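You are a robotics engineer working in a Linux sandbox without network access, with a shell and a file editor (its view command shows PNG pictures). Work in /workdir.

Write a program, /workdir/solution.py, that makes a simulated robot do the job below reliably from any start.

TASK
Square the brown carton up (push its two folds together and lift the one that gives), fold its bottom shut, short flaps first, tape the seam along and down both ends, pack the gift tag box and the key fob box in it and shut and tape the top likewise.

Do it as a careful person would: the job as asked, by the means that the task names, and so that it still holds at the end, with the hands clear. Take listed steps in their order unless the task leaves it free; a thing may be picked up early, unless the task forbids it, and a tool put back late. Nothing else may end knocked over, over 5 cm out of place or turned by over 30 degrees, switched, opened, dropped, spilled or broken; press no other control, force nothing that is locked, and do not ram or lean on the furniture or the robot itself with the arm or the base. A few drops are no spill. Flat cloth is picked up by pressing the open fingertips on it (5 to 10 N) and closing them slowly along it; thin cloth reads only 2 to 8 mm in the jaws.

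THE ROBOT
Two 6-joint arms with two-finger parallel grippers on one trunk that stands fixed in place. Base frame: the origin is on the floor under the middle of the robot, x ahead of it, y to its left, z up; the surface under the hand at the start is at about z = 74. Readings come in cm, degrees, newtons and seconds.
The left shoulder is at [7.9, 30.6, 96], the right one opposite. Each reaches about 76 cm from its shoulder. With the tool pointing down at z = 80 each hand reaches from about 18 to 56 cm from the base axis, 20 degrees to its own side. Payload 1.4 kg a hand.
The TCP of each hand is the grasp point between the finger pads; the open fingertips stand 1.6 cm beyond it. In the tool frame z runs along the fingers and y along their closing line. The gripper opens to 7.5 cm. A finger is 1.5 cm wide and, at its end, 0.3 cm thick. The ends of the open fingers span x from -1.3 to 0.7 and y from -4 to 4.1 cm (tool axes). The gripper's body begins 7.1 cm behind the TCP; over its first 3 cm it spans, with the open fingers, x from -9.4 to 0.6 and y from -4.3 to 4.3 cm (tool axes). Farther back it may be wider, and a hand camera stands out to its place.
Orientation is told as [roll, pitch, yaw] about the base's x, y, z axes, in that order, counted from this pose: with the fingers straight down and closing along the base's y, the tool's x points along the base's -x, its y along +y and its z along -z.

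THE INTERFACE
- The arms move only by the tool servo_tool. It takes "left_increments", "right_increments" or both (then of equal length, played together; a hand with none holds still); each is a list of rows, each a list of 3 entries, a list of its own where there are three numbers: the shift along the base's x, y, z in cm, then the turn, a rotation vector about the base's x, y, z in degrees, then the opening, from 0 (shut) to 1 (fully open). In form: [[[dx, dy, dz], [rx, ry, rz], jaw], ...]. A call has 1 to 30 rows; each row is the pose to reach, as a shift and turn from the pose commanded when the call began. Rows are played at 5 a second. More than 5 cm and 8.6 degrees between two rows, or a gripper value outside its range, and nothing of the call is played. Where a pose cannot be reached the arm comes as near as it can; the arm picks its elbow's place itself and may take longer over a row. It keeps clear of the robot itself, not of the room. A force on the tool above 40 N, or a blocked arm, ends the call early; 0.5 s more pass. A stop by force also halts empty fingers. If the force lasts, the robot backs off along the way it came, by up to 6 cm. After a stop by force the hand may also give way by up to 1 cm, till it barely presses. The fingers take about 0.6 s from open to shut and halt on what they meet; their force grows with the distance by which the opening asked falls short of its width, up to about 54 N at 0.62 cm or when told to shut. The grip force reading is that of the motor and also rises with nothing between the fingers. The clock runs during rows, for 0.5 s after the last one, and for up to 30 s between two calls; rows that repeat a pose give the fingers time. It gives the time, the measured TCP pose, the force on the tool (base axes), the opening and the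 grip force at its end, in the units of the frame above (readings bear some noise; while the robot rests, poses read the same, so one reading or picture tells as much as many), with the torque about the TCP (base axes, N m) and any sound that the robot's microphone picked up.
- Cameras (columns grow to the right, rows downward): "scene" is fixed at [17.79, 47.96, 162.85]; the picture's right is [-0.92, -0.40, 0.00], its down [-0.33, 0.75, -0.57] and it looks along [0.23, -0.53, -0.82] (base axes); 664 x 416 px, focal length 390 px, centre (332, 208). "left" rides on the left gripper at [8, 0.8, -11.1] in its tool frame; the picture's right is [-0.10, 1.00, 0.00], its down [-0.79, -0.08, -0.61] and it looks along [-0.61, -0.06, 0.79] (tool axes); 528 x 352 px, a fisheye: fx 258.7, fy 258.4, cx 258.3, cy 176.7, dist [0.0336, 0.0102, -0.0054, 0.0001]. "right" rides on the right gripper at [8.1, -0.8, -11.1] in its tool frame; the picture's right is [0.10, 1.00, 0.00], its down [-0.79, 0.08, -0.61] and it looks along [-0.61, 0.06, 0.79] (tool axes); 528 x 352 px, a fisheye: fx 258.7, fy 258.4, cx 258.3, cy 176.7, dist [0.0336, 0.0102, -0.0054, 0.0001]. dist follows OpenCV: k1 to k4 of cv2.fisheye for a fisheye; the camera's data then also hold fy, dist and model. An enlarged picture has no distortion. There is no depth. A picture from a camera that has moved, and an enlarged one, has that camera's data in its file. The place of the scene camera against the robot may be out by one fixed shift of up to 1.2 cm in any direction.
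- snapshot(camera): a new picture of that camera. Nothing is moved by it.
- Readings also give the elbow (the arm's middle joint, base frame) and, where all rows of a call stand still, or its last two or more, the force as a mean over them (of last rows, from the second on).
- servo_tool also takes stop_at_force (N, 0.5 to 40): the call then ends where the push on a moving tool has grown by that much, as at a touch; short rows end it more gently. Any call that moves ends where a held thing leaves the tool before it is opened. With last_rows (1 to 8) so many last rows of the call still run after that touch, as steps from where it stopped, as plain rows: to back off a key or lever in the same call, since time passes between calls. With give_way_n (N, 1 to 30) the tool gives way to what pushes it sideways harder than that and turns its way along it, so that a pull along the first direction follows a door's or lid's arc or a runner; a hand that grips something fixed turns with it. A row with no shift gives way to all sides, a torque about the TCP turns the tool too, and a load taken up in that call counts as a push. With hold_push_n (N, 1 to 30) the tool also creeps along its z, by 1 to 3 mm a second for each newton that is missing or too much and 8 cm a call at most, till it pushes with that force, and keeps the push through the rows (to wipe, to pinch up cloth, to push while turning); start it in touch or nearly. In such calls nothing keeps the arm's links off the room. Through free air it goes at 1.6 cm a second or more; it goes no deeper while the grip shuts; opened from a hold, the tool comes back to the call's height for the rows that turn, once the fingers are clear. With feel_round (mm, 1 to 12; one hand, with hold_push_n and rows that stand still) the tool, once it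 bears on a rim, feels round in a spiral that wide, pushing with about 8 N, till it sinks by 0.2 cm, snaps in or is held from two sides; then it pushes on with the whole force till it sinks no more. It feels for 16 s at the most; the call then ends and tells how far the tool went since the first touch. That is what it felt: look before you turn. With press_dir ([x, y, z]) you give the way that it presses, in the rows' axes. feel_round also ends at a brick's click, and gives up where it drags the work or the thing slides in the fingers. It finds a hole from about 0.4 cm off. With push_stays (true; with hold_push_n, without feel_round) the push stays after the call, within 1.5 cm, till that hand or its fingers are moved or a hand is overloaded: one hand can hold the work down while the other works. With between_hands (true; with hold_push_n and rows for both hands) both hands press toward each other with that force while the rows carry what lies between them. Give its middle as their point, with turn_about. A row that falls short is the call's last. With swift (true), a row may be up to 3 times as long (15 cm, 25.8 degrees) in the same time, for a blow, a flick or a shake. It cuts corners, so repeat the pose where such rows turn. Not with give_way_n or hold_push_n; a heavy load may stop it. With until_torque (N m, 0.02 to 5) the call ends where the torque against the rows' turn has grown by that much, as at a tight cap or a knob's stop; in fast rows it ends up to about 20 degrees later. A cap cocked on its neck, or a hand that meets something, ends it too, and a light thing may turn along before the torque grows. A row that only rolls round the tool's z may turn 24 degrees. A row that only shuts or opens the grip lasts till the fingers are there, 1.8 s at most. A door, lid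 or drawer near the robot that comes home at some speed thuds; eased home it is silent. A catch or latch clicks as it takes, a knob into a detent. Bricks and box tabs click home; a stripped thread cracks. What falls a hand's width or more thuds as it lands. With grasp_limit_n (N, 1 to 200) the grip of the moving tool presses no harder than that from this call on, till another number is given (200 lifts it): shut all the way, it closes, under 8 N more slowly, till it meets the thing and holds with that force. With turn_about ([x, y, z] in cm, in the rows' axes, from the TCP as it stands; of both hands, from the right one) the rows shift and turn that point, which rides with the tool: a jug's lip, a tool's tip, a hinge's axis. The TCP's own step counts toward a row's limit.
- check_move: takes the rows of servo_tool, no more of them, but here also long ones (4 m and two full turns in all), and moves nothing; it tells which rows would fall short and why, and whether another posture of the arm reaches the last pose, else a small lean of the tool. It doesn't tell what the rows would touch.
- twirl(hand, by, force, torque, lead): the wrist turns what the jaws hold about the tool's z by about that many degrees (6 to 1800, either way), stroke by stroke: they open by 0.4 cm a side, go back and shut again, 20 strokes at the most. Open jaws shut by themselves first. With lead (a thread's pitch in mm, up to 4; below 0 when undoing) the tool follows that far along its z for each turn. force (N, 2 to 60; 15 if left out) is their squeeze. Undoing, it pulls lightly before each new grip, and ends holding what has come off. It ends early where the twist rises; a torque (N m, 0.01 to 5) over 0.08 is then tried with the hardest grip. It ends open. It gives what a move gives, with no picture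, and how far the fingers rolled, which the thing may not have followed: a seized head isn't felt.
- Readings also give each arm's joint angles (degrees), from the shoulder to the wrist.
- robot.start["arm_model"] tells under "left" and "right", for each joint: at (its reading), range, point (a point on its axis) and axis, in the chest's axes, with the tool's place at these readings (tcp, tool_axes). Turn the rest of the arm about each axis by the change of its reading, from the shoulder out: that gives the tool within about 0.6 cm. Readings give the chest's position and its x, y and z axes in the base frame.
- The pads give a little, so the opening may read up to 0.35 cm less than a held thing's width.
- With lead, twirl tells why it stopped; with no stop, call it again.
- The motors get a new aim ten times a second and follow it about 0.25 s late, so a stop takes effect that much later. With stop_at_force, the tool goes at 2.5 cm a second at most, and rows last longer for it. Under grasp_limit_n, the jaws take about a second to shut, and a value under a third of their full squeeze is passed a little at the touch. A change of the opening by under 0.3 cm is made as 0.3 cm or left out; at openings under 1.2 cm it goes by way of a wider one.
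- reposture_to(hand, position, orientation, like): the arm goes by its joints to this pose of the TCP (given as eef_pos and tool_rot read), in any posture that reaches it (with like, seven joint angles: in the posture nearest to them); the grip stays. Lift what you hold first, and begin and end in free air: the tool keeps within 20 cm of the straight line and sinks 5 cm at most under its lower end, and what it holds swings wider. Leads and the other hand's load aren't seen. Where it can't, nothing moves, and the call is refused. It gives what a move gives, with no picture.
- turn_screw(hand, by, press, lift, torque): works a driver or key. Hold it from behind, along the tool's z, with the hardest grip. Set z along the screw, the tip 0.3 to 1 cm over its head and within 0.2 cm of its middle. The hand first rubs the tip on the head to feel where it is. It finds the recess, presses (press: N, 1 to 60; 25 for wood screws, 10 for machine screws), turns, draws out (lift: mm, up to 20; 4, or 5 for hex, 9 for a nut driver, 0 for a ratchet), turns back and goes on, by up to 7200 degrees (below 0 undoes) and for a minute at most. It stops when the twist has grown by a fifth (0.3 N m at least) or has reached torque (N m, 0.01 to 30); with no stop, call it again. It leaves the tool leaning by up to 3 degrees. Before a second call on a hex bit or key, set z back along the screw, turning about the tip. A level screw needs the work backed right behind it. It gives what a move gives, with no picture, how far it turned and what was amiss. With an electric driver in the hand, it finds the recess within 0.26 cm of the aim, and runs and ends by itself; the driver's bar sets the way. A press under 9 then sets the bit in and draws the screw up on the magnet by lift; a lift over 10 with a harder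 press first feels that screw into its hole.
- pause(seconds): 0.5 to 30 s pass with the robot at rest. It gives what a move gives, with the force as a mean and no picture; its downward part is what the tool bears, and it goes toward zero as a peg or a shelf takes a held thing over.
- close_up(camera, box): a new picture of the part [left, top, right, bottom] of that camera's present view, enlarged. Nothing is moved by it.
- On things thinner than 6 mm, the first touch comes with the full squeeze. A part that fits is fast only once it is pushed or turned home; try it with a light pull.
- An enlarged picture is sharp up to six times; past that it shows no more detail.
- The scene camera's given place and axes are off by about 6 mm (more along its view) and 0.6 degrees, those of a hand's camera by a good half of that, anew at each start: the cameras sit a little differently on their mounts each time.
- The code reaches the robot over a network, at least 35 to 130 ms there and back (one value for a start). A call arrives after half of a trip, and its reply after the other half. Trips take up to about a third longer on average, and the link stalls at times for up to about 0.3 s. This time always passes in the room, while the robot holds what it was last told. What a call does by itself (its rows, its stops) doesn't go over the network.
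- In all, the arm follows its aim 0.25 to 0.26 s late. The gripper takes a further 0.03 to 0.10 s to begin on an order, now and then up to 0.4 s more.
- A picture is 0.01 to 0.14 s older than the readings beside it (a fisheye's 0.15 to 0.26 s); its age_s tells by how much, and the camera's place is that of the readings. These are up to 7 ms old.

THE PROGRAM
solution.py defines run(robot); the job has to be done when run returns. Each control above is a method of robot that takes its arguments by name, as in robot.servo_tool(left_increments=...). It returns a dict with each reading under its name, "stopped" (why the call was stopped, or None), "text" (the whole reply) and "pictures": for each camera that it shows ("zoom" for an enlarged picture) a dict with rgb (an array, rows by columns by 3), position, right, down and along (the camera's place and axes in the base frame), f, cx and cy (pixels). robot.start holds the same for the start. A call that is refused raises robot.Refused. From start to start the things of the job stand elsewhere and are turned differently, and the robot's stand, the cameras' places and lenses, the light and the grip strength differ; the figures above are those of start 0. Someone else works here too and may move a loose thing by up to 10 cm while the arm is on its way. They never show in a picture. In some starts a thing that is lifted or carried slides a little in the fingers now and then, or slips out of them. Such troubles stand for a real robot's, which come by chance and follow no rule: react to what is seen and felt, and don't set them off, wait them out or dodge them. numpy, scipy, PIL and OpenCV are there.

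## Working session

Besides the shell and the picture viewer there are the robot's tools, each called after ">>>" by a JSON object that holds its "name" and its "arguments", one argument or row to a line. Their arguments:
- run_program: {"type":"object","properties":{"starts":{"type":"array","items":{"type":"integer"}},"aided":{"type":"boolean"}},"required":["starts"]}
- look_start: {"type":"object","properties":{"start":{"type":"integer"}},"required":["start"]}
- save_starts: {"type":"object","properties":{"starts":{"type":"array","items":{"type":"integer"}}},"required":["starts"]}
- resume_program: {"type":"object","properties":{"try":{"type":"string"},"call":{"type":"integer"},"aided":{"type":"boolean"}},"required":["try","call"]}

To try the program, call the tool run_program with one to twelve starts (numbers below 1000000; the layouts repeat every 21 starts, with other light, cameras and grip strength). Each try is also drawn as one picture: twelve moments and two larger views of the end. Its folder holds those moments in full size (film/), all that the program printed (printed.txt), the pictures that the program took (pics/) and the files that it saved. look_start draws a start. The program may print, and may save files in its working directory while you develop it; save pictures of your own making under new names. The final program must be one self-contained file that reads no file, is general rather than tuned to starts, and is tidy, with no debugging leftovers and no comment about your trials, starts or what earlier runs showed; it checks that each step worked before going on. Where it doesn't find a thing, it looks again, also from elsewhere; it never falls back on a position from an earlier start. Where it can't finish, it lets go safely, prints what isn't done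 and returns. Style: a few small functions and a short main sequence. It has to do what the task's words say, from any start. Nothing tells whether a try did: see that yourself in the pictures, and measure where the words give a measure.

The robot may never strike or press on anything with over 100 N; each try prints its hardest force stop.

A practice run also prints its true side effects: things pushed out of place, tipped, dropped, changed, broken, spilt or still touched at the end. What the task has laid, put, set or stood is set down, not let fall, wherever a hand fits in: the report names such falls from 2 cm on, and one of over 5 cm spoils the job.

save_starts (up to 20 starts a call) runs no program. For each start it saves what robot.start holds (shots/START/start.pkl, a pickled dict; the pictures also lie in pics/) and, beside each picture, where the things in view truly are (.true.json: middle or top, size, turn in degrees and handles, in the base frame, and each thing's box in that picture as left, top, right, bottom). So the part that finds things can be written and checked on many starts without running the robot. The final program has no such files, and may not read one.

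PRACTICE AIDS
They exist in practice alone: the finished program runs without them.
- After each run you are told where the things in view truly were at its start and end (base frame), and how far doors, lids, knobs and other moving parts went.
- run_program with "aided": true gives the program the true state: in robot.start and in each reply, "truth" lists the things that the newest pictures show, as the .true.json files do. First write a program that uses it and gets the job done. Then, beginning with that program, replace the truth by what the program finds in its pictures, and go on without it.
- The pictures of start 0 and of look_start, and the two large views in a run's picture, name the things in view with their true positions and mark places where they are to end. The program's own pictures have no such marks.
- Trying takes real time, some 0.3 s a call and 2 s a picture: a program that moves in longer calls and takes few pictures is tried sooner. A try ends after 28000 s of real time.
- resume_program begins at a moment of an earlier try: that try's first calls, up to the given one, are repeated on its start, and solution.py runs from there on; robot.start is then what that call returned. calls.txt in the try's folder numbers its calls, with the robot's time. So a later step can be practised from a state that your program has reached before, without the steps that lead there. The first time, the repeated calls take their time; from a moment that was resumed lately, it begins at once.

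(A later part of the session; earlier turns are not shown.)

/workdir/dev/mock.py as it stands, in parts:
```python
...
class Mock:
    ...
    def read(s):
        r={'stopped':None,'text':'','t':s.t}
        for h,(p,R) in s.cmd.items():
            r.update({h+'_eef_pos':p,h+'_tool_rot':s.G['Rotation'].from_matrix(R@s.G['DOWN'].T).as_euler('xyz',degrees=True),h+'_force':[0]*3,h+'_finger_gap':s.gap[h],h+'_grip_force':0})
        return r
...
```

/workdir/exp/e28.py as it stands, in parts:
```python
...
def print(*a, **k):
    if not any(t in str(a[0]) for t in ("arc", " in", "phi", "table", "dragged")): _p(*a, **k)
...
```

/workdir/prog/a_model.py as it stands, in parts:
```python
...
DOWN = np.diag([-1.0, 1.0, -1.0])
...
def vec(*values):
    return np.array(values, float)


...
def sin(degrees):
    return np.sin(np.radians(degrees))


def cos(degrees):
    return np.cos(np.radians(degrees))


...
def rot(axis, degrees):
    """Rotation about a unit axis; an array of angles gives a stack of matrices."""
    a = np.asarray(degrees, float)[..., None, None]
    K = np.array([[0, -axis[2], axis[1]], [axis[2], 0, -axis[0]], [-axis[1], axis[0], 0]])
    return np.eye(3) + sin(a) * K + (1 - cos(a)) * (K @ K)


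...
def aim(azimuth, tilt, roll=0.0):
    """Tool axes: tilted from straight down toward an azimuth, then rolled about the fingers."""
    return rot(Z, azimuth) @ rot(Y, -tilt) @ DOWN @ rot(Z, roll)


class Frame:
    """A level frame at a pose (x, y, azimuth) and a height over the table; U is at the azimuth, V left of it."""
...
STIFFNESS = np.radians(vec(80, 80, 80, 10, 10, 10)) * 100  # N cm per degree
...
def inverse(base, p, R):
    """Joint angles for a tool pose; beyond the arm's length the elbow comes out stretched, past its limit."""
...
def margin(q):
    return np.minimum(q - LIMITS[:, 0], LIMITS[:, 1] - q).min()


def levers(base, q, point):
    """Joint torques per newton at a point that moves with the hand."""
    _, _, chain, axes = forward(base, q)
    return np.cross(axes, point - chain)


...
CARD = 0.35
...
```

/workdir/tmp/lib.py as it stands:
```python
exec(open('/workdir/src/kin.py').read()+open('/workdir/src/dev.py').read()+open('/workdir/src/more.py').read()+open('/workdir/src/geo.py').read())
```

```bash
cd /workdir; cat exp/e35.py; echo ------; cat exp/e51.py; echo -----; cat src/geo.py
```

```text
SID = 13
def run(robot):
    d = Dev(robot)
    c = vec(43.3,-2.8,81.85)
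    def both(p, phi, cone, ang=24, **k): return {h: [squeeze_pose(h, p, np.eye(3), phi, cone0=cone, ang=ang, **k)] for h in ("left", "right")}
    d.path(both(c, 0, 33, F=8), step=0.7)
    d.path(both(c, 0, 33, gap=.6), step=0.7)
    CONE, ANG, F = 31, 12, 6
    d.path(both(c, 0, CONE, ANG, gap=.6), step=0.7)
    d.path(both(c, 0, CONE, ANG, F=F), step=0.7); true_carton(d)
    m2 = vec(44, 0, 0)
    for phi in (0, 15, 30, 45, 60, 75, 90):
        p = c + (m2 - c) * phi / 90; p[2] = 75.7 + 7.85 * np.cos(np.radians(phi)) + 12.65 * np.sin(np.radians(phi))
        d.path(both(p, phi, CONE, ANG, F=F), step=0.7, turn=4); tips(d, f"phi {phi}")
        if abs(true_carton(d)[2] - 90) > 10: return
    p[2] = 86.6
    d.path(both(p, 90, CONE, ANG, F=F), step=0.5); tips(d, "down"); true_carton(d)
    d.path(both(p, 90, CONE, ANG, gap=1.5), step=0.7); tips(d, "off")
    d.snap(); true_carton(d)
------
SID = 13
def run(robot):
    d = Dev(robot)
    C = Frame(*d.mem["C"])
    swing(d, (*gun_cmd(d, *gun_lying((47.1, -44), -100, 9)), 0))
    lay_gun(d, (47.1, -44), -100)
    c, A, th, fl = true_carton(d)
    m = vec(c[0], 0, 86.6)
    glide(d, clamp(m + Z * 3, 7.85, 90, 40, gap=12, jaw=1))
    for gap in (7, 4, 2, .7):
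        both(d, [clamp(m, 7.85, 90, 40, gap=gap, jaw=1)], step=.8); true_carton(d)
    both(d, [clamp(m, 7.85, 90, 40, F=3, jaw=1)], step=.5); tips(d, "aligned"); c = true_carton(d)[0]
    both(d, [clamp(m, 7.85, 90, 40, gap=1.5, jaw=1)], step=.8)
    m = vec(c[0], 0, 86.0)
    p = quarter(d, m, 7.85, (11.35, 12.0), 46, 122, -1)
    d.snap()
    m = p + X * 1.5
    both(d, [clamp(m, 7.85, k, 13, gap=1.2) for k in (55, 78, 100, 122)], step=2, turn=7)
    p = quarter(d, m, 7.85, (7.55, 11.35), 46, 122, -1)
    both(d, [clamp(p + Z * 6, 7.85, 45, 25, gap=7)])
    d.snap(); true_carton(d)
-----


def hand_points(jaw=0.0):
    """Surface points of the gripper in the tool frame: (fingers, rest)."""
    zs, xs, ys = [1.6, -0.8, -2, -3.4, -4.7, -5.6, -6.6], [-0.7, -2.8, -3.8, -5, -7, -9.5, -9.5], [.25, .6, 1, 1.6, 2.2, 2.6, 2.6]
    fing = []
    for z in np.arange(1.6, -6.7, -0.5):
        x0, t = np.interp(-z, -np.array(zs), xs), np.interp(-z, -np.array(zs), ys)
        for x in np.linspace(x0, 0.65, int((0.65 - x0) / 0.6) + 2):
            for y in (0, t):
                fing += [(x, s * (3.75 * jaw + y), z) for s in (-1, 1)]
    rest = [(x, y, z) for x in np.linspace(-9.5, .6, 15) for y in np.linspace(-4.3, 4.3, 13) for z in (-7, -8.2, -9.4) if abs(y) > 4 or x < -9 or x > .5 or z == -7]
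    rest += [(-4.4 + r * np.cos(a), r * np.sin(a), z) for a in np.arange(0, 6.28, .3) for z in np.arange(-10, -22.1, -.8) for r in [2.9 if z > -15 else 3.6]]
    rest += [(x, 0, -12.5) for x in np.arange(-1, 8, .5)] + [(8.5 + a, b, -12.5 + c) for a, c in ((1.6, 0), (-1.6, 0), (0, 1.6), (0, -1.6), (.8, .8), (.8, -.8)) for b in (-1.9, 0, 1.9)]
    return np.array(fing), np.array(rest)


T = 0.35


def carton_panels(c, A, theta=90, flaps=None):
    """c: front wall's middle; A: columns u (along the front wall), w (toward the top), n (into the carton). Boxes (name, centre, axes, half)."""
    flaps = flaps or {}
    u, w, n = A.T
    t = np.radians(theta)
    s = u * np.cos(t) + n * np.sin(t)
    L = c - 11 * u + n * T / 2
    out = []
    for name, a, e, ln, hh, inward in (("F", L, u, 22, 5.05, n), ("R", L + 22 * u, s, 15, 4.7, np.cross(s, w)), ("B", L + 15 * s, u, 22, 5.05, -n), ("L", L, s, 15, 4.7, -np.cross(s, w))):
        mid = a + e * ln / 2 - inward * T / 2
        out.append((name, mid, np.column_stack([e, w, inward]), vec(ln / 2, hh, T / 2)))
        for end, sg in (("B", -1), ("T", 1)):
            f = np.radians(flaps.get(name + end + "F", 0))
            dd = sg * w * np.cos(f) + inward * np.sin(f)
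            out.append((name + end + "F", mid + sg * w * hh + dd * 3.8, np.column_stack([e, dd, np.cross(e, dd)]), vec(ln / 2 - .3, 3.8, T / 2)))
    return out


def box_dist(P, box):
    q = np.abs((P - box[1]) @ box[2]) - box[3]


def clearance(p, R, jaw, boxes, skip_tip=1.0):
    fing, rest = hand_points(jaw)
    out = {}
    for part, P in (("fing", fing[fing[:, 2] < 1.6 - skip_tip]), ("body", rest)):
        P = P @ R.T + p
        dd = [(round(float(box_dist(P, b).min()), 1), b[0]) for b in boxes] + [(round(float(P[:, 2].min() - 74), 1), "table")]
        out[part] = min(dd)
    return out


def frame_from_truth(d):
    """Front wall's middle and axes from whichever truth entries are in view."""
    t = d.truth
    C = t["brown carton"]
    return np.array(C["centre"]), C


def squeeze_pose(h, mid, Q, phi, gap=0.0, F=0.0, jaw=0.8, ang=28, cone0=30):
    """Q: frame with y to the left along the squeeze."""
    s = 1 if h == "left" else -1
    a = np.radians(ang)
    R = Q @ rot(Y, phi + cone0) @ tool_axes(vec(np.sin(a), -s * np.cos(a), 0), x=vec(np.cos(a), s * np.sin(a), 0))
    y = Q[:, 1] * s
    tip = mid + y * (11.35 + gap)
    return (*loaded(h, tip - R @ vec(-0.6, 0, 1.6), R, [(tip, y * F)]), jaw)


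NAMES = {"F": "brown carton", "R": "brown carton right wall", "B": "brown carton back wall", "L": "brown carton left wall"}
for _s, _n in (("F", "front"), ("R", "right"), ("B", "back"), ("L", "left")):
    NAMES[_s + "BF"], NAMES[_s + "TF"] = f"brown carton {_n} bottom flap", f"brown carton {_n} top flap"


def true_carton(d, show=True):
    """Middle of the tube, axes (u, w, n), shear angle and flap angles from the newest truth."""
    S = d.seen
    now = lambda k: S[NAMES[k]]["now"]
    th = [now(k) if k != "B" else 180 - now(k) for k in "LRB" if NAMES[k] in S]
    theta = th[0] if th else d.mem.get("theta", 90)
    d.mem["theta"] = theta
    flaps = {k: now(k) for k in NAMES if len(k) == 3 and NAMES[k] in S}
    B = carton_panels(np.zeros(3), np.eye(3), theta, flaps)
    mid = np.mean([b[1] for b in B if len(b[0]) == 1], 0)
    M = np.array([b[1] - mid for b in B if NAMES[b[0]] in S]); P = np.array([S[NAMES[b[0]]]["centre"] for b in B if NAMES[b[0]] in S])
    A = Rot.align_vectors(P - P.mean(0), M - M.mean(0))[0].as_matrix()
    c = P.mean(0) - A @ M.mean(0)
    if show:
        print(f"   [{d.n}] carton", c.round(1), "u", A[:, 0], "w", A[:, 1], "th", theta, {k: v for k, v in flaps.items() if abs(v) > 2}, "res", np.abs(M @ A.T + c - P).max().round(2), len(P))
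    return c, A, theta, flaps


def square_up(d):
    t = d.truth["brown carton inside"]; u = rot(Z, t["yaw"]) @ X; v = np.cross(Z, u)
    c = np.array(t["top"]) + v * 4.45; c[2] = 74.3
    TL = TR = 35
    base = rot(Z, t["yaw"] + 90) @ aim(0, 0)
    RL, RR = rot(v, -TL) @ base, rot(v, TR) @ base
    L = c - u * 11.0; H = c + u * 11.0
    d.path({"left": [tip_cmd("left", L - u * 1.5 + Z * 14, RL, jaw=0), tip_cmd("left", L - u * 1.5 + Z * 1.5, RL)],
            "right": [tip_cmd("right", H + u * 15.5 + Z * 6, RR, jaw=0), tip_cmd("right", H + u * 16.5 + Z * 1.5, RR)]})
    d.path({"left": [tip_cmd("left", L - u * 1.5, RL), tip_cmd("left", L - u * 1.5, RL, [0, 0, -5])],
            "right": [tip_cmd("right", H + u * 16.5, RR), tip_cmd("right", H + u * 16.5, RR, [0, 0, -5])]}, step=0.5); tips(d, "table")
    L[2], H[2] = tip_now(d, "left")[0][2], tip_now(d, "right")[0][2] + 0.75
    d.path({"left": [tip_cmd("left", L - u * 1.5 + Z * .4, RL)], "right": [tip_cmd("right", H + u * 16.5 + Z * .4, RR)]}, step=0.5)
    off = settle(d, {"left": (L - u * 1 + Z * 0.05, RL), "right": (H + u * 16, RR)})
    d.path({"left": [tip_cmd("left", L + u * 0.6 + off["left"], RL, -Z)], "right": [tip_cmd("right", H + u * 14.4 + off["right"], RR)]}, step=0.3); tips(d, f"in")
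    L, H = tip_now(d, "left")[0], tip_now(d, "right")[0] - u * 15
    def way(t, F, tl=TL, tr=TR, r=15):
        a = np.radians(t)
        p = H + u * (r * np.cos(a)) + Z * r * np.sin(a)
        n = unit(p - L)
        return tip_cmd("left", L, rot(v, -tl) @ base, n * F - Z * 2), tip_cmd("right", p, rot(v, tr) @ base, -n * F)
    def at(*ws):
        ws = [way(*w) for w in ws]
        d.path({"left": [w[0] for w in ws], "right": [w[1] for w in ws]}, step=0.7, turn=4); tips(d, "arc")
        print(angles(d).get("LW"))
        return angles(d).get("LW")
    at((0, 6))
    for F in (15, 20, 26):
        if at((5, F)) > 3.5: break
    else:
        raise SystemExit
    at((8, F * .8), (12, 8, TL, TR - 4), (18, 6, TL, TR - 8), (30, 5, TL, 20), (45, 4, TL, 15), (60, 3, TL, 10), (75, 3, 40, 10), (90, 3, 45, 10))
    at(*[(t, 0, 58, 10, 14.3) for t in (90, 100, 110, 120, 130, 137)])
    at(*[(t, 0, 58, 10, 14.3) for t in (130, 120, 110, 100, 90, 80, 70)])
    d.path({"left": [(d.cmd["left"][0] - u * 3 + Z * 1, None), (d.cmd["left"][0] - u * 3 + Z * 8, None)], "right": [(d.cmd["right"][0] + u * 2, None), (d.cmd["right"][0] + u * 3, None)]})


def drag(d, goal):
    C = d.truth["brown carton"]
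    c = np.array(C["centre"]); u = rot(Z, C["yaw"]) @ X
    R = aim(0, 5)
    m = c + u * 7.5; m[2] = 75.3
    d.path({"right": [tip_cmd("right", m + Z * 12, R, jaw=1), tip_cmd("right", m + Z * 1.5, R)]})
    d.path({"right": [tip_cmd("right", m, R), tip_cmd("right", m, R, [0, 0, -6])]}, step=0.5)
    m2 = m + vec(*goal, c[2]) - c
    d.path({"right": [tip_cmd("right", m2, R, unit(m2 - m) * 2.5 - Z * 6)]}, step=1); tips(d, "dragged", ["right"])
    m2 = tip_now(d, "right")[0]
    d.path({"right": [tip_cmd("right", m2, R), tip_cmd("right", m2 + Z * 6, R), tip_cmd("right", m2 + Z * 8 - Y * 15, R)]}, step=1)
    d.snap(); print(body(d))


def shift_box(d, name, az, tilt, goal, az2, h="left"):
    b = np.array(d.truth[name]["centre"]) + Z * 1.0
    g = vec(*goal, b[2])
    R, R2 = aim(az, tilt), aim(az2, tilt)
    tpath(d, {h: [(b + Z * 10, R, 1), (b, R, 1)]})
    d.go(h, jaw=0, hold=4, grasp_limit_n=12)
    tpath(d, {h: [(b + Z * 1.5, R), (g + Z * 1.5, R2), (g + Z * .1, R2)]})
    d.go(h, jaw=1, hold=4, grasp_limit_n=200)
    tpath(d, {h: [(g + Z * 8 - X * 3, R2)]})


def gun_lying(point, yaw, lift=0.0):
    G = rot(Z, yaw)
    return vec(point[0], point[1], 76.9 + lift) + G @ ROLLER, G


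def take_gun(d, point, yaw, beta, flip, gx=3.0):
    d.mem["grasp"] = (vec(gx, 0, -0.5), rot(Y, -beta) @ DOWN @ rot(Z, 180 * flip))
    p, R = gun_tool(*gun_lying(point, yaw), d.mem["grasp"])
    glide(d, {"right": (*to_read("right", p + Z * 9, R), .7)})
    tgo(d, "right", p, R, step=1)
    d.go("right", jaw=0, hold=4, tag="gun")


def lay_gun(d, point, yaw):
    d.path({"right": [gun_cmd(d, *gun_lying(point, yaw, .3))]}, step=.7)
    p, R = gun_tool(*gun_lying(point, yaw), d.mem["grasp"])
    tgo(d, "right", p, R, step=.7); d.go("right", jaw=.7, hold=4)
    tgo(d, "right", p + Z * 9, R)


def yaw_carton(d, c, yaw0, c2, yaw1, up=10.3):
    """Left hand pinches the long flap on the side given by yaw0 (az of its outward normal)."""
    def hand(c, yaw, back=0):
        R = aim(yaw - 90, 50)
        return c + rot(Z, yaw) @ vec(7.7, 7.8, up) - R[:, 2] * back, R
    glide(d, {"left": (*to_read("left", *hand(c, yaw0, 7)), .45)}); tgo(d, "left", *hand(c, yaw0), step=1)
    d.go("left", jaw=0, hold=4)
    tpath(d, {"left": [hand(c + (c2 - c) * t + Z * 1.2, yaw0 + (yaw1 - yaw0) * t) for t in np.linspace(0, 1, 7)] + [hand(c2, yaw1)]}, step=1.2, turn=5)
    d.go("left", jaw=.45, hold=4); tgo(d, "left", *hand(c2, yaw1, 6))


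class Frame:
    """Carton frame: U along the seam (pull direction), V = Z x U, origin on the seam at the long flaps' hinge height."""
    def __init__(s, c, az):
        s.az, s.o = az, np.array(c) + Z * 5.05
        s.U = rot(Z, az) @ X; s.V = np.cross(Z, s.U)
    def __call__(s, u, v, z):
        return s.o + s.U * u + s.V * v + Z * z
    def of(s, p):
        e = np.array(p) - s.o
        return vec(e @ s.U, e @ s.V, e[2])


def true_frame(d, near=150):
    c, A, th, fl = true_carton(d)
    az = np.degrees(np.arctan2(A[1, 0], A[0, 0]))
    return Frame(c, near + (az - near + 90) % 180 - 90)


def rel_tips(d, C, tag, hands=("left", "right")):
    print(f"[{d.n}] {tag}", *[f"{h[0]} {C.of(tip_now(d, h)[0]).round(1)} F {C.of(C.o + tip_now(d, h)[2]).round(0)}" for h in hands], d.r["stopped"] or "", "".join(l for l in d.r["text"].split("\n") if "sound" in l or "hear" in l))


def short_flaps(d, c, deep=(168, 168), wait=15):
    S = {"left": 1, "right": -1}
    def at(f, r, tilt, load=1):
        out = {}
        for (h, s), top in zip(S.items(), deep):
            g = min(f, top); a = np.radians(g)
            F = load * (0.35 * (0.4 * g + 7.8) / r + (g > 85)) * (g > 0)
            out[h] = tip_cmd(h, c + Y*s*(11 - r*np.sin(a) + .35*np.cos(a)) + Z*(4.7 + r*np.cos(a) + .35*np.sin(a)), aim(-90*s, tilt), -F*(Y*s*np.cos(a) + Z*np.sin(a)), 0)
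        return out
    def run(*ws):
        ws = [at(*w) for w in ws]
        d.path({h: [w[h] for w in ws] for h in S}, step=1); tips(d, "short"); true_carton(d)
    glide(d, at(-40, 7, 55))
    run((0, 6, 55), (20, 6, 55), (40, 6, 50), (60, 5.5, 45), (90, 5.5, 32))
    run((110, 5.5, 26), (135, 5.5, 20), (150, 6, 15), (168, 6.3, 11))
    d.call("pause", seconds=wait); true_carton(d)
    run((150, 6, 15, .8), (135, 5.5, 20, .6), (110, 5.5, 26, .3), (85, 5.5, 32, 0), (50, 6, 35, 0))


def long_flaps(d, C):
    RL = aim(C.az + 180, 52)
    def left(u, v, z, gap, push=(0,0,0)):
        return tip_cmd("left", C(u, v, z), RL, push, gap / 7.5)
    def load(f, r):
        return 0.52 * (0.4 * f + 7.8) / r * (f > 0)
    def right(f, r, tilt, u=4, extra=0):
        a = np.radians(f)
        return tip_cmd("right", C(u, 7.5 - r*np.sin(a) + .35*np.cos(a), r*np.cos(a) + .35*np.sin(a)), aim(C.az - 90, tilt), -(load(f, r) + extra)*(C.V*np.cos(a) + Z*np.sin(a)), 0)
    glide(d, {"left": left(11, -6, 8, 4.2), "right": right(-35, 7, 70)})
    d.path({"left": [left(7, -5.8, 3, 4.2), left(7, -5.8, -.3, 4.2, -Z*2)]}, step=1); rel_tips(d, C, "held"); true_carton(d)
    for f, tilt in ((0, 74), (15, 72), (30, 68), (45, 62), (60, 56), (75, 50), (90, 45)):
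        d.path({"right": [right(f, 6, tilt)], "left": [left(7, -5.8, -.3, 4.2, -Z*2 + C.V * load(f, 6) * np.cos(np.radians(f)))]}, step=.7); rel_tips(d, C, f"f {f}"); true_carton(d)
    d.path({"right": [right(90, 6, 45, extra=4)]}, step=.7); rel_tips(d, C, "pin"); true_carton(d)
    C = true_frame(d)
    def left2(f, r, gap, extra=0, u=7):
        a = np.radians(f)
        return left(u, -7.5 + r*np.sin(a) - .35*np.cos(a) + gap/2, r*np.cos(a) + .35*np.sin(a), gap, load(f, r)*(C.V*np.cos(a) - Z*np.sin(a)) - Z*extra)
    d.path({"left": [left2(-5, 6, 4.2)], "right": [right(90, 5.5, 45, u=-4, extra=2)]}, step=.7); rel_tips(d, C, "up"); true_carton(d)
    d.path({"right": [right(90, 5.5, 45, u=-4, extra=8)]}, step=.7)
    for f in (15, 30, 45, 60, 75, 90):
        d.path({"left": [left2(f, 5.6, 4.2)]}, step=.7); rel_tips(d, C, f"f {f}"); true_carton(d)
    d.path({"left": [left2(90, 5.4, 4.2, 12)]}, step=.7); rel_tips(d, C, "both"); true_carton(d)
    d.path({"right": [right(90, 5.5, 45, u=-4, extra=-4), right(40, 9, 45, u=-4, extra=-1.4)]}, step=1); rel_tips(d, C, "free"); true_carton(d)


class Track:
    """Moves fingertips under load: the feed-forward is the model force plus part of its last error."""
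    def __init__(s, d):
        s.d, s.extra = d, {"left": np.zeros(3), "right": np.zeros(3)}
    def __call__(s, goals, gain=0.7, cap=4, **kw):
        d = s.d
        d.path({h: [tip_cmd(h, g[0], g[1], g[2] + s.extra[h], g[3])] for h, g in goals.items()}, **{"step": .7, **kw})
        for h, g in goals.items():
            e = -tip_now(d, h)[2] - g[2] - s.extra[h]
            if len(g) > 4: e = e - g[4] * (e @ g[4]); s.extra[h] -= g[4] * (s.extra[h] @ g[4])
            x = s.extra[h] + gain * e
            s.extra[h] = x * min(1, cap / (np.linalg.norm(x) + 1e-9))


def long_flaps(d, C):
    go = Track(d)
    RL = aim(C.az + 180, 52)
    def left(u, v, z, gap, push=(0,0,0)):
        return C(u, v, z), RL, np.array(push, float), gap / 7.5
    def load(f, r):
        return max(0, min(2.7 * f, 33 + .14 * f)) / r
    def right(f, r, tilt, u=4, extra=0):
        a = np.radians(f)
        return C(u, 7.5 - r*np.sin(a) + .35*np.cos(a), r*np.cos(a) + .35*np.sin(a)), aim(C.az - 90, tilt), -(load(f, r) + extra)*(C.V*np.cos(a) + Z*np.sin(a)), 0
    glide(d, {"left": tip_cmd("left", *left(11, -6, 8, 4.2)), "right": tip_cmd("right", *right(-35, 7, 70))})
    d.path({"left": [tip_cmd("left", *left(7, -5.8, 3, 4.2)), tip_cmd("left", *left(7, -5.8, -.3, 4.2))], "right": [tip_cmd("right", *right(f, 6.4, 74)) for f in (-20, -2)]}, step=1); rel_tips(d, C, "held"); true_carton(d)
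    for f, tilt in ((7, 74), (15, 72), (22, 70), (32, 68), (45, 62), (60, 56), (75, 50), (88, 45)):
        r = np.interp(f, [15, 60], [6.4, 5.8])
        go({"right": right(f, r, tilt), "left": left(7, -5.8, -.3, 4.2, -Z*1 + C.V * load(f, r) * np.cos(np.radians(f)))}); rel_tips(d, C, f"f {f}"); true_carton(d)
    go({"right": (*right(90, 5.8, 45, extra=3), Z)}); rel_tips(d, C, "pin"); true_carton(d)
    C = true_frame(d)
    def left2(f, r, gap, extra=0, u=7):
        a = np.radians(f)
        return left(u, -7.5 + r*np.sin(a) - .35*np.cos(a) + gap/2, r*np.cos(a) + .35*np.sin(a), gap, load(f, r)*(C.V*np.cos(a) - Z*np.sin(a)) - Z*extra)
    go = Track(d)
    d.path({"left": [tip_cmd("left", *left2(-3, 6.4, 4.2))], "right": [tip_cmd("right", *right(90, 5.8, 45, u=-3, extra=1))]}, step=.7); rel_tips(d, C, "up"); true_carton(d)
    for f in (0, 7, 15, 22, 32, 45, 60, 75, 88):
        r = np.interp(f, [15, 60], [6.4, 5.6])
        p, R, F, jaw = right(90, 5.8, 45, u=-3, extra=8)
        go({"left": left2(f, r, 4.2), "right": (p, R, F - C.V * .6 * load(f, r) * np.cos(np.radians(f)), jaw, Z)}, cap=3); rel_tips(d, C, f"f {f}"); true_carton(d)
    d.path({"left": [tip_cmd("left", *left2(90, 5.4, 4.2, 12))]}, step=.7); rel_tips(d, C, "both"); true_carton(d)
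    d.path({"right": [tip_cmd("right", *right(90, 5.8, 45, u=-3, extra=-7.8)), tip_cmd("right", *right(40, 9, 45, u=-3, extra=-4.3))]}, step=1); rel_tips(d, C, "free"); true_carton(d)


def flap_grip(C, side, f, tilt=70, back=0, r=5.3, deep=2.6, lift=0):
    """Left hand pinching the long flap on that side (-1: A, +1: B) at its +U end."""
    Q = rot(C.U, side * f)
    R = Q @ aim(C.az + 180, tilt)
    tip = C(0, side * 7.5, lift) + Q @ (C.U * (10.7 - deep) + C.V * side * .17 + Z * r)
    return tip - R @ vec(0, 0, 1.6 + back), R


def roll_flap(d, C, side, fs, jaw=0):
    ways = []
    for f in fs:
        p, R = flap_grip(C, side, f)
        q = ik("left", p, R); assert margin("left", p, R) > 2, (f, q)
        ways.append((*to_read("left", p, R), jaw))
    d.path({"left": ways}, step=1, turn=6)
    p, R = to_true("left", d.p["left"], d.R["left"]); p0, R0 = flap_grip(C, side, fs[-1])
    print(f"[{d.n}] roll {fs[-1]} err", C.of(C.o + p - p0).round(1), C.of(C.o + rotvec(R @ R0.T)).round(1), "gap", d.r["left_finger_gap"], d.r["left_grip_force"]); true_carton(d)


def long_flaps(d, C):
    go = Track(d)
    def left(u, v, z, gap, push=(0,0,0), lean=0):
        return C(u, v, z), rot(C.U, -lean) @ aim(C.az + 180, 52), np.array(push, float), gap / 7.5
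    def load(f, r):
        return max(0, min(3.4 * f, 44 + .1 * f)) / r
    def right(f, r, tilt, u=5, extra=0, dv=0):
        a = np.radians(f)
        return C(u, dv + 7.5 - r*np.sin(a) + .35*np.cos(a), r*np.cos(a) + .35*np.sin(a)), aim(C.az - 90, tilt), -(load(f, r) + extra)*(C.V*np.cos(a) + Z*np.sin(a)), 0
    at = lambda h: C.of(tip_now(d, h)[0])
    glide(d, {"left": tip_cmd("left", *left(11, -6, 8, 4.2)), "right": tip_cmd("right", *right(-35, 8, 70))})
    d.path({"left": [tip_cmd("left", *left(7, -5.8, 3, 4.2)), tip_cmd("left", *left(7, -5.8, -.3, 4.2, lean=5))], "right": [tip_cmd("right", *right(f, 7, 76)) for f in (-20, -2)]}, step=1); rel_tips(d, C, "held"); true_carton(d)
    for f, tilt in ((10, 76), (20, 76), (32, 72), (45, 64), (60, 56), (75, 50), (88, 45)):
        r = np.interp(f, [20, 60], [7, 6])
        for k in range(4):
            g = right(f, r, tilt)
            go({"right": g, "left": left(7, -5.8, -.3, 4.2, -Z*1 + C.V * load(f, r) * np.cos(np.radians(f)), lean=5)}, gain=.9, cap=6); rel_tips(d, C, f"f {f}"); true_carton(d)
            if f > 70 or (at("right")[1] - C.of(g[0])[1]) - (at("left")[1] + 5.8) < .6: break
    go({"right": (*right(90, 5.8, 45, extra=3), Z)}); rel_tips(d, C, "pin"); true_carton(d)
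    C = true_frame(d)
    def left2(f, r, gap, extra=0, u=7):
        a = np.radians(f)
        return left(u, -7.5 + r*np.sin(a) - .35*np.cos(a) + gap/2, r*np.cos(a) + .35*np.sin(a), gap, load(f, r)*(C.V*np.cos(a) - Z*np.sin(a)) - Z*extra)
    go = Track(d)
    d.path({"left": [tip_cmd("left", *left2(-3, 6.4, 4.2))], "right": [tip_cmd("right", *right(90, 5.8, 45, u=-2, extra=1))]}, step=.7); rel_tips(d, C, "up"); true_carton(d)
    for f in (0, 10, 20, 32, 45, 60, 75, 88):
        r = np.interp(f, [15, 60], [6.4, 5.6])
        p, R, F, jaw = right(90, 5.8, 45, u=-2, extra=10)
        go({"left": left2(f, r, 4.2), "right": (p, R, F - C.V * .6 * load(f, r) * np.cos(np.radians(f)), jaw, Z)}, cap=3); rel_tips(d, C, f"f {f}"); true_carton(d)
    d.path({"left": [tip_cmd("left", *left2(90, 5.4, 4.2, 12))]}, step=.7); rel_tips(d, C, "both"); true_carton(d)
    d.path({"right": [tip_cmd("right", *right(90, 5.8, 45, u=-2, extra=-9)), tip_cmd("right", *right(40, 9, 45, u=-2, extra=-5.3))]}, step=1); rel_tips(d, C, "free"); true_carton(d)


def gun_points():
    P = [(x, y, z) for x in np.arange(-6, 7.1, 1) for y in (-1.1, 1.1) for z in (-1.7, 1.7)]
    P += [(13.05 + 5.45 * np.cos(a), 2.5 + 5.45 * np.sin(a), z) for a in np.arange(0, 6.28, .25) for z in (-2.6, 0, 2.6)]
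    P += [(23.55 + 1.2 * np.cos(a), -3.35 + 1.2 * np.sin(a), z) for a in np.arange(0, 6.28, .6) for z in (-2.9, 0, 2.9)]
    P += [(22.35, -.85, z) for z in (-2.6, 0, 2.6)] + [(x, y, -2.9) for x in np.arange(6, 24) for y in (-2, 2 if x < 18 else -4)]
    return np.array(P)


def hold_cmd(C, u, z, gap, push=(0, 0, 0), tilt=None, v=0):
    tilt = tilt or np.interp(z, [1, 9], [20, 36])
    return tip_cmd("left", C(u, v, z), aim(C.az + 180, tilt), push, gap / 7.5)


def shut_long(d, C, u=8, F=18):
    glide(d, {"left": hold_cmd(C, u + 1, 9.5, 7.5)})
    d.path({"left": [hold_cmd(C, u, 5.6, 7.5)]}, step=1); rel_tips(d, C, "on", ["left"]); true_carton(d)
    d.path({"left": [hold_cmd(C, u, z, g, -Z * f) for z, g, f in ((4.5, 6, 4), (3, 4.5, 9), (1.5, 3.5, 14), (.4, 3, F))]}, step=.6); rel_tips(d, C, "shut", ["left"]); true_carton(d)


def gun_at(d, C, u, z, alpha, push=(0, 0, 0), v=0):
    return (*gun_cmd(d, C(u, v, z), gun_axes(C.U, alpha), push), 0)


def gun_rel(d, C, tag):
    roller, G, F = gun_now(d)
    print(f"[{d.n}] {tag} roller", C.of(roller).round(1), "alpha", round(np.degrees(np.arctan2(-G[2, 0], G[2, 1])), 1), "axis", C.of(C.o + G[:, 2]).round(2), "F", C.of(C.o + F).round(1), "left", C.of(tip_now(d, "left")[0]).round(1), d.r["stopped"] or "",
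          [l for l in d.r["text"].split("\n") if "sound" in l or "hear" in l] or "")


def swing(d, goal, bump=9, h="right"):
    q0, q1 = ik(h, *d.cmd[h]), ik(h, goal[0], goal[1])
    ways = []
    for t in np.linspace(0, 1, 9)[1:]:
        p, R, _ = fk(h, q0 + (q1 - q0) * t)
        ways.append((p + Z * bump * np.sin(np.pi * t), R, None))
    d.path({h: ways}, step=2.5, turn=7)


def seg(a, b, n=8):
    return a + (b - a) * np.linspace(0, 1, n)[:, None]


_HP = np.vstack(hand_points(0.4))[::5]


def arm_points(h, p, R):
    P = fk(h, ik(h, p, R))[2]
    L = np.vstack([seg(P[0], P[1]), seg(P[1], P[2]), seg(P[2], P[3], 3)])
    return np.vstack([_HP @ R.T + p, L]), np.r_[np.zeros(len(_HP)), np.full(len(L), 3.5)]


def apart(A, B):
    from scipy.spatial.distance import cdist
    return (cdist(A[0], B[0]) - A[1][:, None] - B[1][None]).min()


def stand_gap(A):
    P, r = A
    col = np.hypot(P[:, 0] + 5.5, P[:, 1]) - 3.5 - r
    plate = box_dist(P, ("", vec(0, 0, 80), np.eye(3), vec(15, 42, 9))) - r
    return min(col.min(), plate[r == 0].min())


def clamp(mid, half, cone, ang, gap=0.0, F=0.0, jaw=0.6):
    out = {}
    for h, s in (("left", 1), ("right", -1)):
        a = np.radians(ang)
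        R = rot(Y, cone) @ tool_axes(vec(np.sin(a), -s * np.cos(a), 0), x=vec(np.cos(a), s * np.sin(a), 0))
        tip = mid + Y * s * (half + gap)
        out[h] = (*loaded(h, tip - R @ vec(-0.6 if ang < 30 else .6, 0, 1.6), R, [(tip, Y * s * F)]), jaw)
    return out


def both(d, ws, **kw):
    return d.path({h: [w[h] for w in ws] for h in ws[0]}, **kw)


def quarter(d, mid, half, corner, x1, cone0, sign, F=6, ang=13):
    """corner: (x, z) from mid of the lowest edge to clear, z below and x on the side that goes down."""
    both(d, [clamp(mid, half, cone0, ang, gap=.8)], step=1)
    both(d, [clamp(mid, half, cone0, ang, F=F)], step=.7); tips(d, "grip")
    for part in ((0, 15, 30, 45), (60, 75, 90)):
        ws = []
        for phi in part:
            p = vec(mid[0] + (x1 - mid[0]) * phi / 90, 0, 74.9 + corner[0] * np.sin(np.radians(phi)) + corner[1] * np.cos(np.radians(phi)))
            ws.append(clamp(p, half, cone0 + sign * phi, ang, F=F))
        both(d, ws, step=.8, turn=4); tips(d, f"phi {phi}"); true_carton(d)
    p[2] -= .95
    both(d, [clamp(p, half, cone0 + sign * 90, ang, F=F)], step=.5)
    both(d, [clamp(p, half, cone0 + sign * 90, ang, gap=1.2)], step=.7); tips(d, "off"); true_carton(d)
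    return p


def turn_carton(d, C, c1, az, tilt=45, deep=8, lift=.6):
    g = lambda F, **k: flap_grip(F, -1, 0, tilt=tilt, deep=deep, **{"r": 5, **k})
    glide(d, {"left": (*to_read("left", *g(C, r=10.5)), .5)})
    tgo(d, "left", *g(C), step=1); d.go("left", jaw=0, hold=4)
    c0 = C.o - Z * 5.05; c1 = vec(*c1, c0[2])
    Cs = [Frame(c0 + (c1 - c0) * t, C.az + (az - C.az) * t) for t in np.linspace(0, 1, 7)]
    tpath(d, {"left": [g(F, lift=lift) for F in Cs] + [g(Cs[-1])]}, step=1.2, turn=5)
    d.go("left", jaw=.5, hold=4); tgo(d, "left", *g(Cs[-1], r=11))


def pack(d, C, name, size, off, t, dv, ways, stage=vec(44, 25, 0), F=28):
    b = np.array(d.truth[name]["centre"]); az = (d.truth[name]["yaw"] + 180) % 180 - 90
    wide = min(1, (size[0] + 2) / 7.5)
    R = aim(az, 40); p = b + Z * 1 - rot(Z, az) @ X * 1.5
    glide(d, {"left": (vec(50, 27, 99), aim(-20, 40), 1)})
    glide(d, {"left": (*to_read("left", p + Z * 8 - X * 3, R), 1)})
    tgo(d, "left", p, R, step=1.2); d.go("left", jaw=0, hold=4, grasp_limit_n=F, tag="box")
    R = aim(0, 40); p2 = stage + Z * p[2] - X * 1.5
    tpath(d, {"left": [(p + Z * 1.5, aim(az, 40)), (p2 + Z * 1.5, R)]}, step=1.5); tips(d, "held", ["left"]); print(d.r["left_force"], qerr(d, "left"))
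    tgo(d, "left", p2, R, step=.7); d.go("left", jaw=wide, hold=3); print(qerr(d, "left"))
    p = stage + Z * (74.1 + size[2]) - X * off
    tgo(d, "left", p, aim(0, t), step=1); d.go("left", jaw=0, hold=4, tag="regrasp"); d.tell(name)
    def pose(u, zb, psi, t2):
        Q = rot(C.V, psi) @ rot(C.U, -t2)
        b = C(u, dv, 0); b[2] = 74 + zb
        return b + Q @ (Z * (size[2] + .1) + C.V * off), Q @ aim(C.az - 90, t)
    top = pose(*ways[0])
    tpath(d, {"left": [(p + Z * 3, aim(0, t)), (vec(p[0] - 1, p[1], top[0][2]), top[1]), top]}, step=1.5); d.tell(name)
    for w in ways[1:]:
        tgo(d, "left", *pose(*w), step=.8); tips(d, f"in {w}", ["left"]); d.tell(name); true_carton(d)
    d.go("left", jaw=(size[0] + .8) / 7.5, hold=3, grasp_limit_n=200); d.tell(name)
    tpath(d, {"left": [pose(*w) for w in ways[-2::-1]]}, step=1.2); d.tell(name); true_carton(d)


def pack(d, C, name, size, off, t, dv, ways, stage=vec(42, 26, 0), F=28, W=2.5):
    b = np.array(d.truth[name]["centre"]); az = (d.truth[name]["yaw"] + 180) % 180 - 90
    wide = min(1, (size[0] + 2) / 7.5)
    R = aim(az, 40); p = b + Z * 1 - rot(Z, az) @ X * 1.5
    glide(d, {"left": (vec(50, 27, 102), aim(-20, 40), 1)})
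    glide(d, {"left": (*to_read("left", p + Z * 8 - X * 3, R), 1)})
    tgo(d, "left", p, R, step=1.2); d.go("left", jaw=0, hold=4, grasp_limit_n=F)
    R = aim(0, 40); p2 = stage + Z * p[2] - X * 1.5
    tpath(d, {"left": [(p + Z * 2, aim(az, 40)), (p2 + Z * 2, R)]}, step=1.5); tips(d, "held", ["left"])
    tgo(d, "left", p2, R, step=.7); d.go("left", jaw=wide, hold=3)
    p = stage + Z * (74.1 + size[2]) - X * off
    tgo(d, "left", p, aim(0, t), step=1); d.go("left", jaw=0, hold=4); d.tell(name)
    def pose(u, zb, psi, t2, w=W):
        Q = rot(C.V, psi) @ rot(C.U, -t2)
        b = C(u, dv, 0); b[2] = 74 + zb
        return (*loaded("left", b + Q @ (Z * (size[2] + .1) + C.V * off), Q @ aim(C.az - 90, t), [(b, -Z * w)]), None)
    d.path({"left": [(*to_read("left", p + Z * 3, aim(0, t)), None), pose(20, 12, 0, 6), pose(19, 22, 0, 14), pose(*ways[0])]}, step=1.5); d.tell(name); true_carton(d)
    for w in ways[1:]:
        d.path({"left": [pose(*w)]}, step=.8); tips(d, f"in {w}", ["left"]); d.tell(name); true_carton(d)
    d.path({"left": [pose(*ways[-1], w=0)]}, step=.8); d.tell(name)
    d.go("left", jaw=(size[0] + .8) / 7.5, hold=3, grasp_limit_n=200); d.tell(name)
    d.path({"left": [pose(*w, w=0) for w in ways[-2::-1]]}, step=1.2); d.tell(name); true_carton(d)


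def carry(d, C, side, f, c1, az, lift=.3, **k):
    c0 = C.o - Z*5.05; c1 = vec(*c1, c0[2])
    Cs = [Frame(c0 + (c1 - c0) * t, C.az + (az - C.az) * t) for t in np.linspace(0, 1, 5)[1:]]
    tpath(d, {"left": [flap_grip(F, side, f, lift=lift, **k) for F in Cs] + [flap_grip(Cs[-1], side, f, **k)]}, step=1.2, turn=5)
    print("want", c1, Cs[-1].U); true_carton(d)
    return Cs[-1]


def now_frame(d, c, az):
    C = true_frame(d, az)
    return Frame(vec(*c, C.o[2] - 5.05), az) if type(d.robot).__name__ == "Mock" else C


def short_at(C, h, f, r, tilt, load=1, v=0):
    s = 1 if h == "left" else -1
    a = np.radians(f)
    F = load * (0.35 * (0.4 * f + 7.8) / r + (f > 85)) * (f > 0)
    return tip_cmd(h, C(s*(11 - r*np.sin(a) + .35*np.cos(a)), v, -.35 + r*np.cos(a) + .35*np.sin(a)), aim(C.az - 90 - 90*s, tilt), -F*(C.U*s*np.cos(a) + Z*np.sin(a)), 0)
```

```bash
cd /workdir; cat > tmp/t1.py <<'E'
exec(open('/workdir/dev/lib.py').read())
def q_of(side,F,pitch,tilt,half,gap,force):
    R = rot(F.U, pitch) @ aim(F.azimuth + 90 + 90 * side, tilt)
    tip = F(side * (half + CARD + gap), 0, 0)
    b=vec(6,30*side,96); q=inverse(b,tip - R @ vec(-.6, 0, 1.6), R)
    return q-levers(b,q,tip)@(F.U*side*force)/STIFFNESS
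for c in ((44,-1.3,90),(46,0,88),(44,-3,90),(44,0,96),(44,0,84)):
  for pitch,z in ((-58,7.85),(-13,16),(32,12.65)):
    for gap,f in ((5,0),(0,0),(0,6)):
      print(c,pitch,gap,f,[q_of(s,Frame(c,z),pitch,77.5,11,gap,f).round() for s in (1,-1)])
E
python3 tmp/t1.py
```

```text
(44, -1.3, 90) -58 5 0 [array([  4.,  43., 137., -46.,  80., 102.]), array([  -8.,   41.,  129.,   -9.,  -83., -129.])]
(44, -1.3, 90) -58 0 0 [array([ -5.,  48., 139., -74.,  73.,  80.]), array([  1.,  45., 138., -63., -77., -88.])]
(44, -1.3, 90) -58 0 6 [array([ -7.,  48., 138., -74.,  75.,  80.]), array([  2.,  45., 138., -64., -80., -88.])]
(44, -1.3, 90) -13 5 0 [array([  3.,  31., 106.,  45.,  78., 105.]), array([  -7.,   36.,   99.,   65.,  -77., -123.])]
(44, -1.3, 90) -13 0 0 [array([ -5.,  25., 119.,   5.,  76.,  71.]), array([  1.,  27., 113.,  24., -77., -87.])]
(44, -1.3, 90) -13 0 6 [array([ -6.,  25., 118.,   5.,  78.,  71.]), array([  2.,  27., 113.,  24., -80., -87.])]
(44, -1.3, 90) 32 5 0 [array([  3.,  58.,  72.,  91.,  76., 100.]), array([  -6.,   61.,   68.,  101.,  -73., -109.])]
(44, -1.3, 90) 32 0 0 [array([-4., 50., 84., 60., 79., 72.]), array([  1.,  54.,  77.,  78., -78., -88.])]
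(44, -1.3, 90) 32 0 6 [array([-6., 50., 84., 60., 82., 72.]), array([  2.,  54.,  77.,  78., -80., -88.])]
(46, 0, 88) -58 5 0 [array([  6.,  44., 122.,  -9.,  83., 125.]), array([  -5.,   43.,  134.,  -45.,  -80., -101.])]
(46, 0, 88) -58 0 0 [array([ -2.,  47., 131., -57.,  77.,  89.]), array([  3.,  48., 136., -72., -73., -80.])]
(46, 0, 88) -58 0 6 [array([ -4.,  47., 131., -57.,  80.,  89.]), array([  5.,  48., 136., -72., -75., -80.])]
(46, 0, 88) -13 5 0 [array([  5.,  41.,  89.,  67.,  77., 122.]), array([  -5.,   32.,  104.,   45.,  -78., -104.])]
(46, 0, 88) -13 0 0 [array([ -2.,  33., 104.,  29.,  77.,  88.]), array([  3.,  27., 116.,   6., -76., -71.])]
(46, 0, 88) -13 0 6 [array([ -4.,  33., 104.,  29.,  80.,  88.]), array([  4.,  27., 116.,   6., -78., -71.])]
(46, 0, 88) 32 5 0 [array([  4.,  70.,  50., 109.,  74., 108.]), array([ -5.,  60.,  68.,  93., -76., -99.])]
(46, 0, 88) 32 0 0 [array([-2., 62., 63., 86., 78., 89.]), array([  2.,  52.,  81.,  62., -79., -71.])]
(46, 0, 88) 32 0 6 [array([-4., 62., 63., 86., 80., 89.]), array([  4.,  52.,  81.,  61., -82., -71.])]
(44, -3, 90) -58 5 0 [array([  1.,  45., 138., -59.,  78.,  92.]), array([ -11.,   44.,  120.,   22.,  -83., -155.])]
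(44, -3, 90) -58 0 0 [array([ -8.,  49., 138., -77.,  70.,  77.]), array([ -2.,  44., 137., -52., -79., -97.])]
(44, -3, 90) -58 0 6 [array([-10.,  49., 138., -78.,  72.,  77.]), array([ -1.,  44., 137., -52., -82., -97.])]
(44, -3, 90) -13 5 0 [array([  1.,  28., 111.,  30.,  78.,  92.]), array([ -10.,   39.,   95.,   76.,  -76., -134.])]
(44, -3, 90) -13 0 0 [array([ -7.,  25., 121.,  -5.,  74.,  63.]), array([  -2.,   29.,  108.,   39.,  -78., -100.])]
(44, -3, 90) -13 0 6 [array([ -9.,  25., 121.,  -5.,  77.,  63.]), array([  -0.,   29.,  109.,   39.,  -80., -100.])]
(44, -3, 90) 32 5 0 [array([ 0., 56., 76., 82., 77., 92.]), array([  -9.,   63.,   65.,  106.,  -72., -113.])]
(44, -3, 90) 32 0 0 [array([-6., 47., 89., 46., 79., 59.]), array([ -2.,  57.,  74.,  88., -76., -97.])]
(44, -3, 90) 32 0 6 [array([-8., 47., 89., 45., 82., 59.]), array([ -0.,  57.,  74.,  88., -79., -97.])]
(44, 0, 96) -58 5 0 [array([  5.,  45., 146., -71.,  77.,  88.]), array([  -6.,   49.,  108.,   36.,  -83., -162.])]
(44, 0, 96) -58 0 0 [array([ -5.,  49., 145., -87.,  67.,  75.]), array([   2.,   45.,  129.,  -38.,  -81., -104.])]
(44, 0, 96) -58 0 6 [array([ -7.,  49., 145., -87.,  70.,  75.]), array([   4.,   45.,  129.,  -38.,  -83., -104.])]
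(44, 0, 96) -13 5 0 [array([  5.,  21., 123.,  20.,  77.,  86.]), array([  -5.,   46.,   83.,   84.,  -76., -137.])]
(44, 0, 96) -13 0 0 [array([ -3.,  19., 131., -15.,  73.,  57.]), array([   2.,   37.,   97.,   50.,  -78., -107.])]
(44, 0, 96) -13 0 6 [array([ -5.,  19., 130., -15.,  75.,  57.]), array([   4.,   37.,   97.,   51.,  -80., -107.])]
(44, 0, 96) 32 5 0 [array([ 5., 48., 90., 71., 78., 87.]), array([  -3.,   73.,   45.,  118.,  -71., -115.])]
(44, 0, 96) 32 0 0 [array([ -2.,  39., 104.,  30.,  79.,  50.]), array([   3.,   66.,   56.,  100.,  -76., -101.])]
(44, 0, 96) 32 0 6 [array([ -4.,  39., 104.,  29.,  81.,  50.]), array([   5.,   66.,   56.,  100.,  -78., -101.])]
(44, 0, 84) -58 5 0 [array([  6.,  49., 108.,  36.,  83., 162.]), array([ -5.,  45., 146., -71., -77., -88.])]
(44, 0, 84) -58 0 0 [array([ -2.,  45., 129., -38.,  81., 104.]), array([  5.,  49., 145., -87., -67., -75.])]
(44, 0, 84) -58 0 6 [array([ -4.,  45., 129., -38.,  83., 104.]), array([  7.,  49., 145., -87., -70., -75.])]
(44, 0, 84) -13 5 0 [array([  5.,  46.,  83.,  84.,  76., 137.]), array([ -5.,  21., 123.,  20., -77., -86.])]
(44, 0, 84) -13 0 0 [array([ -2.,  37.,  97.,  50.,  78., 107.]), array([  3.,  19., 131., -15., -73., -57.])]
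(44, 0, 84) -13 0 6 [array([ -4.,  37.,  97.,  51.,  80., 107.]), array([  5.,  19., 130., -15., -75., -57.])]
(44, 0, 84) 32 5 0 [array([  3.,  73.,  45., 118.,  71., 115.]), array([ -5.,  48.,  90.,  71., -78., -87.])]
(44, 0, 84) 32 0 0 [array([ -3.,  66.,  56., 100.,  76., 101.]), array([  2.,  39., 104.,  30., -79., -50.])]
(44, 0, 84) 32 0 6 [array([ -5.,  66.,  56., 100.,  78., 101.]), array([  4.,  39., 104.,  29., -81., -50.])]
```

```bash
cd /workdir; cat > tmp/t1.py <<'E'
exec(open('/workdir/dev/lib.py').read())
def q_of(side,F,pitch,tilt,half,gap,force,err):
    R = rot(F.U, pitch) @ aim(F.azimuth + 90 + 90 * side, tilt-3*gap)
    tip = F(side * (half + CARD + gap), 0, 0)
    b=vec(6,30*side,96); mid=vec(35,25*side,90); b=b-err@np.radians(levers(b,inverse(b,mid,DOWN),mid))
    q=inverse(b,tip - R @ vec(-.6, 0, 1.6), R)
    return q-levers(b,q,tip)@(F.U*side*force)/STIFFNESS-err
def path(side,start,end,half,below,ahead,way,p0,tilt,err):
    m=99
    for share,gap,f in ((0,4,0),(0,0,6),(.33,0,6),(.66,0,6),(1,0,6),(1,4,0)):
        a=90*share; F=Frame(start+(end-start)*share,below*cos(a)+ahead*sin(a))
        m=min(m,margin(q_of(side,F,way*(a-45)+p0,tilt,half,gap,f,err)))
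    return m
rng=np.random.default_rng(0)
P=[(rng.normal(0,1,3)*vec(1,1.2,3),[np.r_[rng.normal(0,.6,3),rng.choice([-1,1])*rng.uniform(1,4.5),rng.normal(0,1.3),rng.normal(0,2.5)] for _ in 'lr']) for _ in range(30)]
def ev(start,end,*a,p0s=range(-43,20,10),tilt=77):
    out=[];best=[]
    for d,E in P:
        r=[max((path(s,vec(*start)+d,vec(*end),*a,p0,tilt,e),p0) for p0 in p0s) for s,e in zip((1,-1),E)]
        out.append(min(r)[0]); best+= [x[1] for x in r]
    print(start,end,np.sort(out)[[0,1,3,15]].round(1),np.percentile(best,[10,50,90]))
if __name__=='__main__':
  for x0 in (42,44,46):
    for x1 in (40,42,44,46): ev((x0,0,90),(x1,0,90),11,7.85,12.65,1)
  for x0 in (44,47):
    for x1 in (42,44,46,48): ev((x0,0,90),(x1,0,90),7.5,12,11.35,-1)
E
time python3 tmp/t1.py
```

```text
(42, 0, 90) (40, 0, 90) [-6.6 -3.1 -2.7  2.2] [-23. -13.  -3.]
(42, 0, 90) (42, 0, 90) [-7.4 -7.4 -6.6  0.1] [-23. -13. -13.]
(42, 0, 90) (44, 0, 90) [-12.5  -9.3  -8.3  -0.4] [-23. -23. -13.]
(42, 0, 90) (46, 0, 90) [-13.9 -10.6  -9.2  -1.8] [-23. -23. -13.]
(44, 0, 90) (40, 0, 90) [-3.1 -2.8 -1.2  4.6] [-23. -13. -13.]
(44, 0, 90) (42, 0, 90) [-7.4 -3.9 -2.8  4.5] [-23. -18. -13.]
(44, 0, 90) (44, 0, 90) [-7.9 -4.6 -3.8  3. ] [-23. -23. -13.]
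(44, 0, 90) (46, 0, 90) [-10.6  -7.9  -4.2  -0.8] [-23. -23. -13.]
(46, 0, 90) (40, 0, 90) [-2.5  1.   2.2  5.9] [-23. -18. -13.]
(46, 0, 90) (42, 0, 90) [-2.5  0.1  1.3  5.6] [-23. -23. -13.]
(46, 0, 90) (44, 0, 90) [-4.6 -2.5  0.7  3.9] [-23. -23. -13.]
(46, 0, 90) (46, 0, 90) [-6.  -4.3 -3.6  0.2] [-33. -23. -13.]
(44, 0, 90) (42, 0, 90) [-4.7 -3.5 -2.1  5. ] [-23. -13.  -3.]
(44, 0, 90) (44, 0, 90) [-4.7 -1.1  2.1  5.8] [-23. -13. -13.]
(44, 0, 90) (46, 0, 90) [-1.2  2.2  3.3  6.3] [-23. -23. -13.]
(44, 0, 90) (48, 0, 90) [3.1 3.2 5.5 6.9] [-24. -23. -13.]
(47, 0, 90) (42, 0, 90) [-11.   -8.7  -5.8   1. ] [-23. -18. -13.]
(47, 0, 90) (44, 0, 90) [-5.9 -5.9 -2.3  2.8] [-23. -23. -13.]
(47, 0, 90) (46, 0, 90) [-1.3 -1.2  0.4  4.9] [-23. -23. -13.]
(47, 0, 90) (48, 0, 90) [0.4 2.2 3.2 6.3] [-33. -23. -13.]
real	0m28.421s
user	0m27.300s
sys	0m0.095s
```

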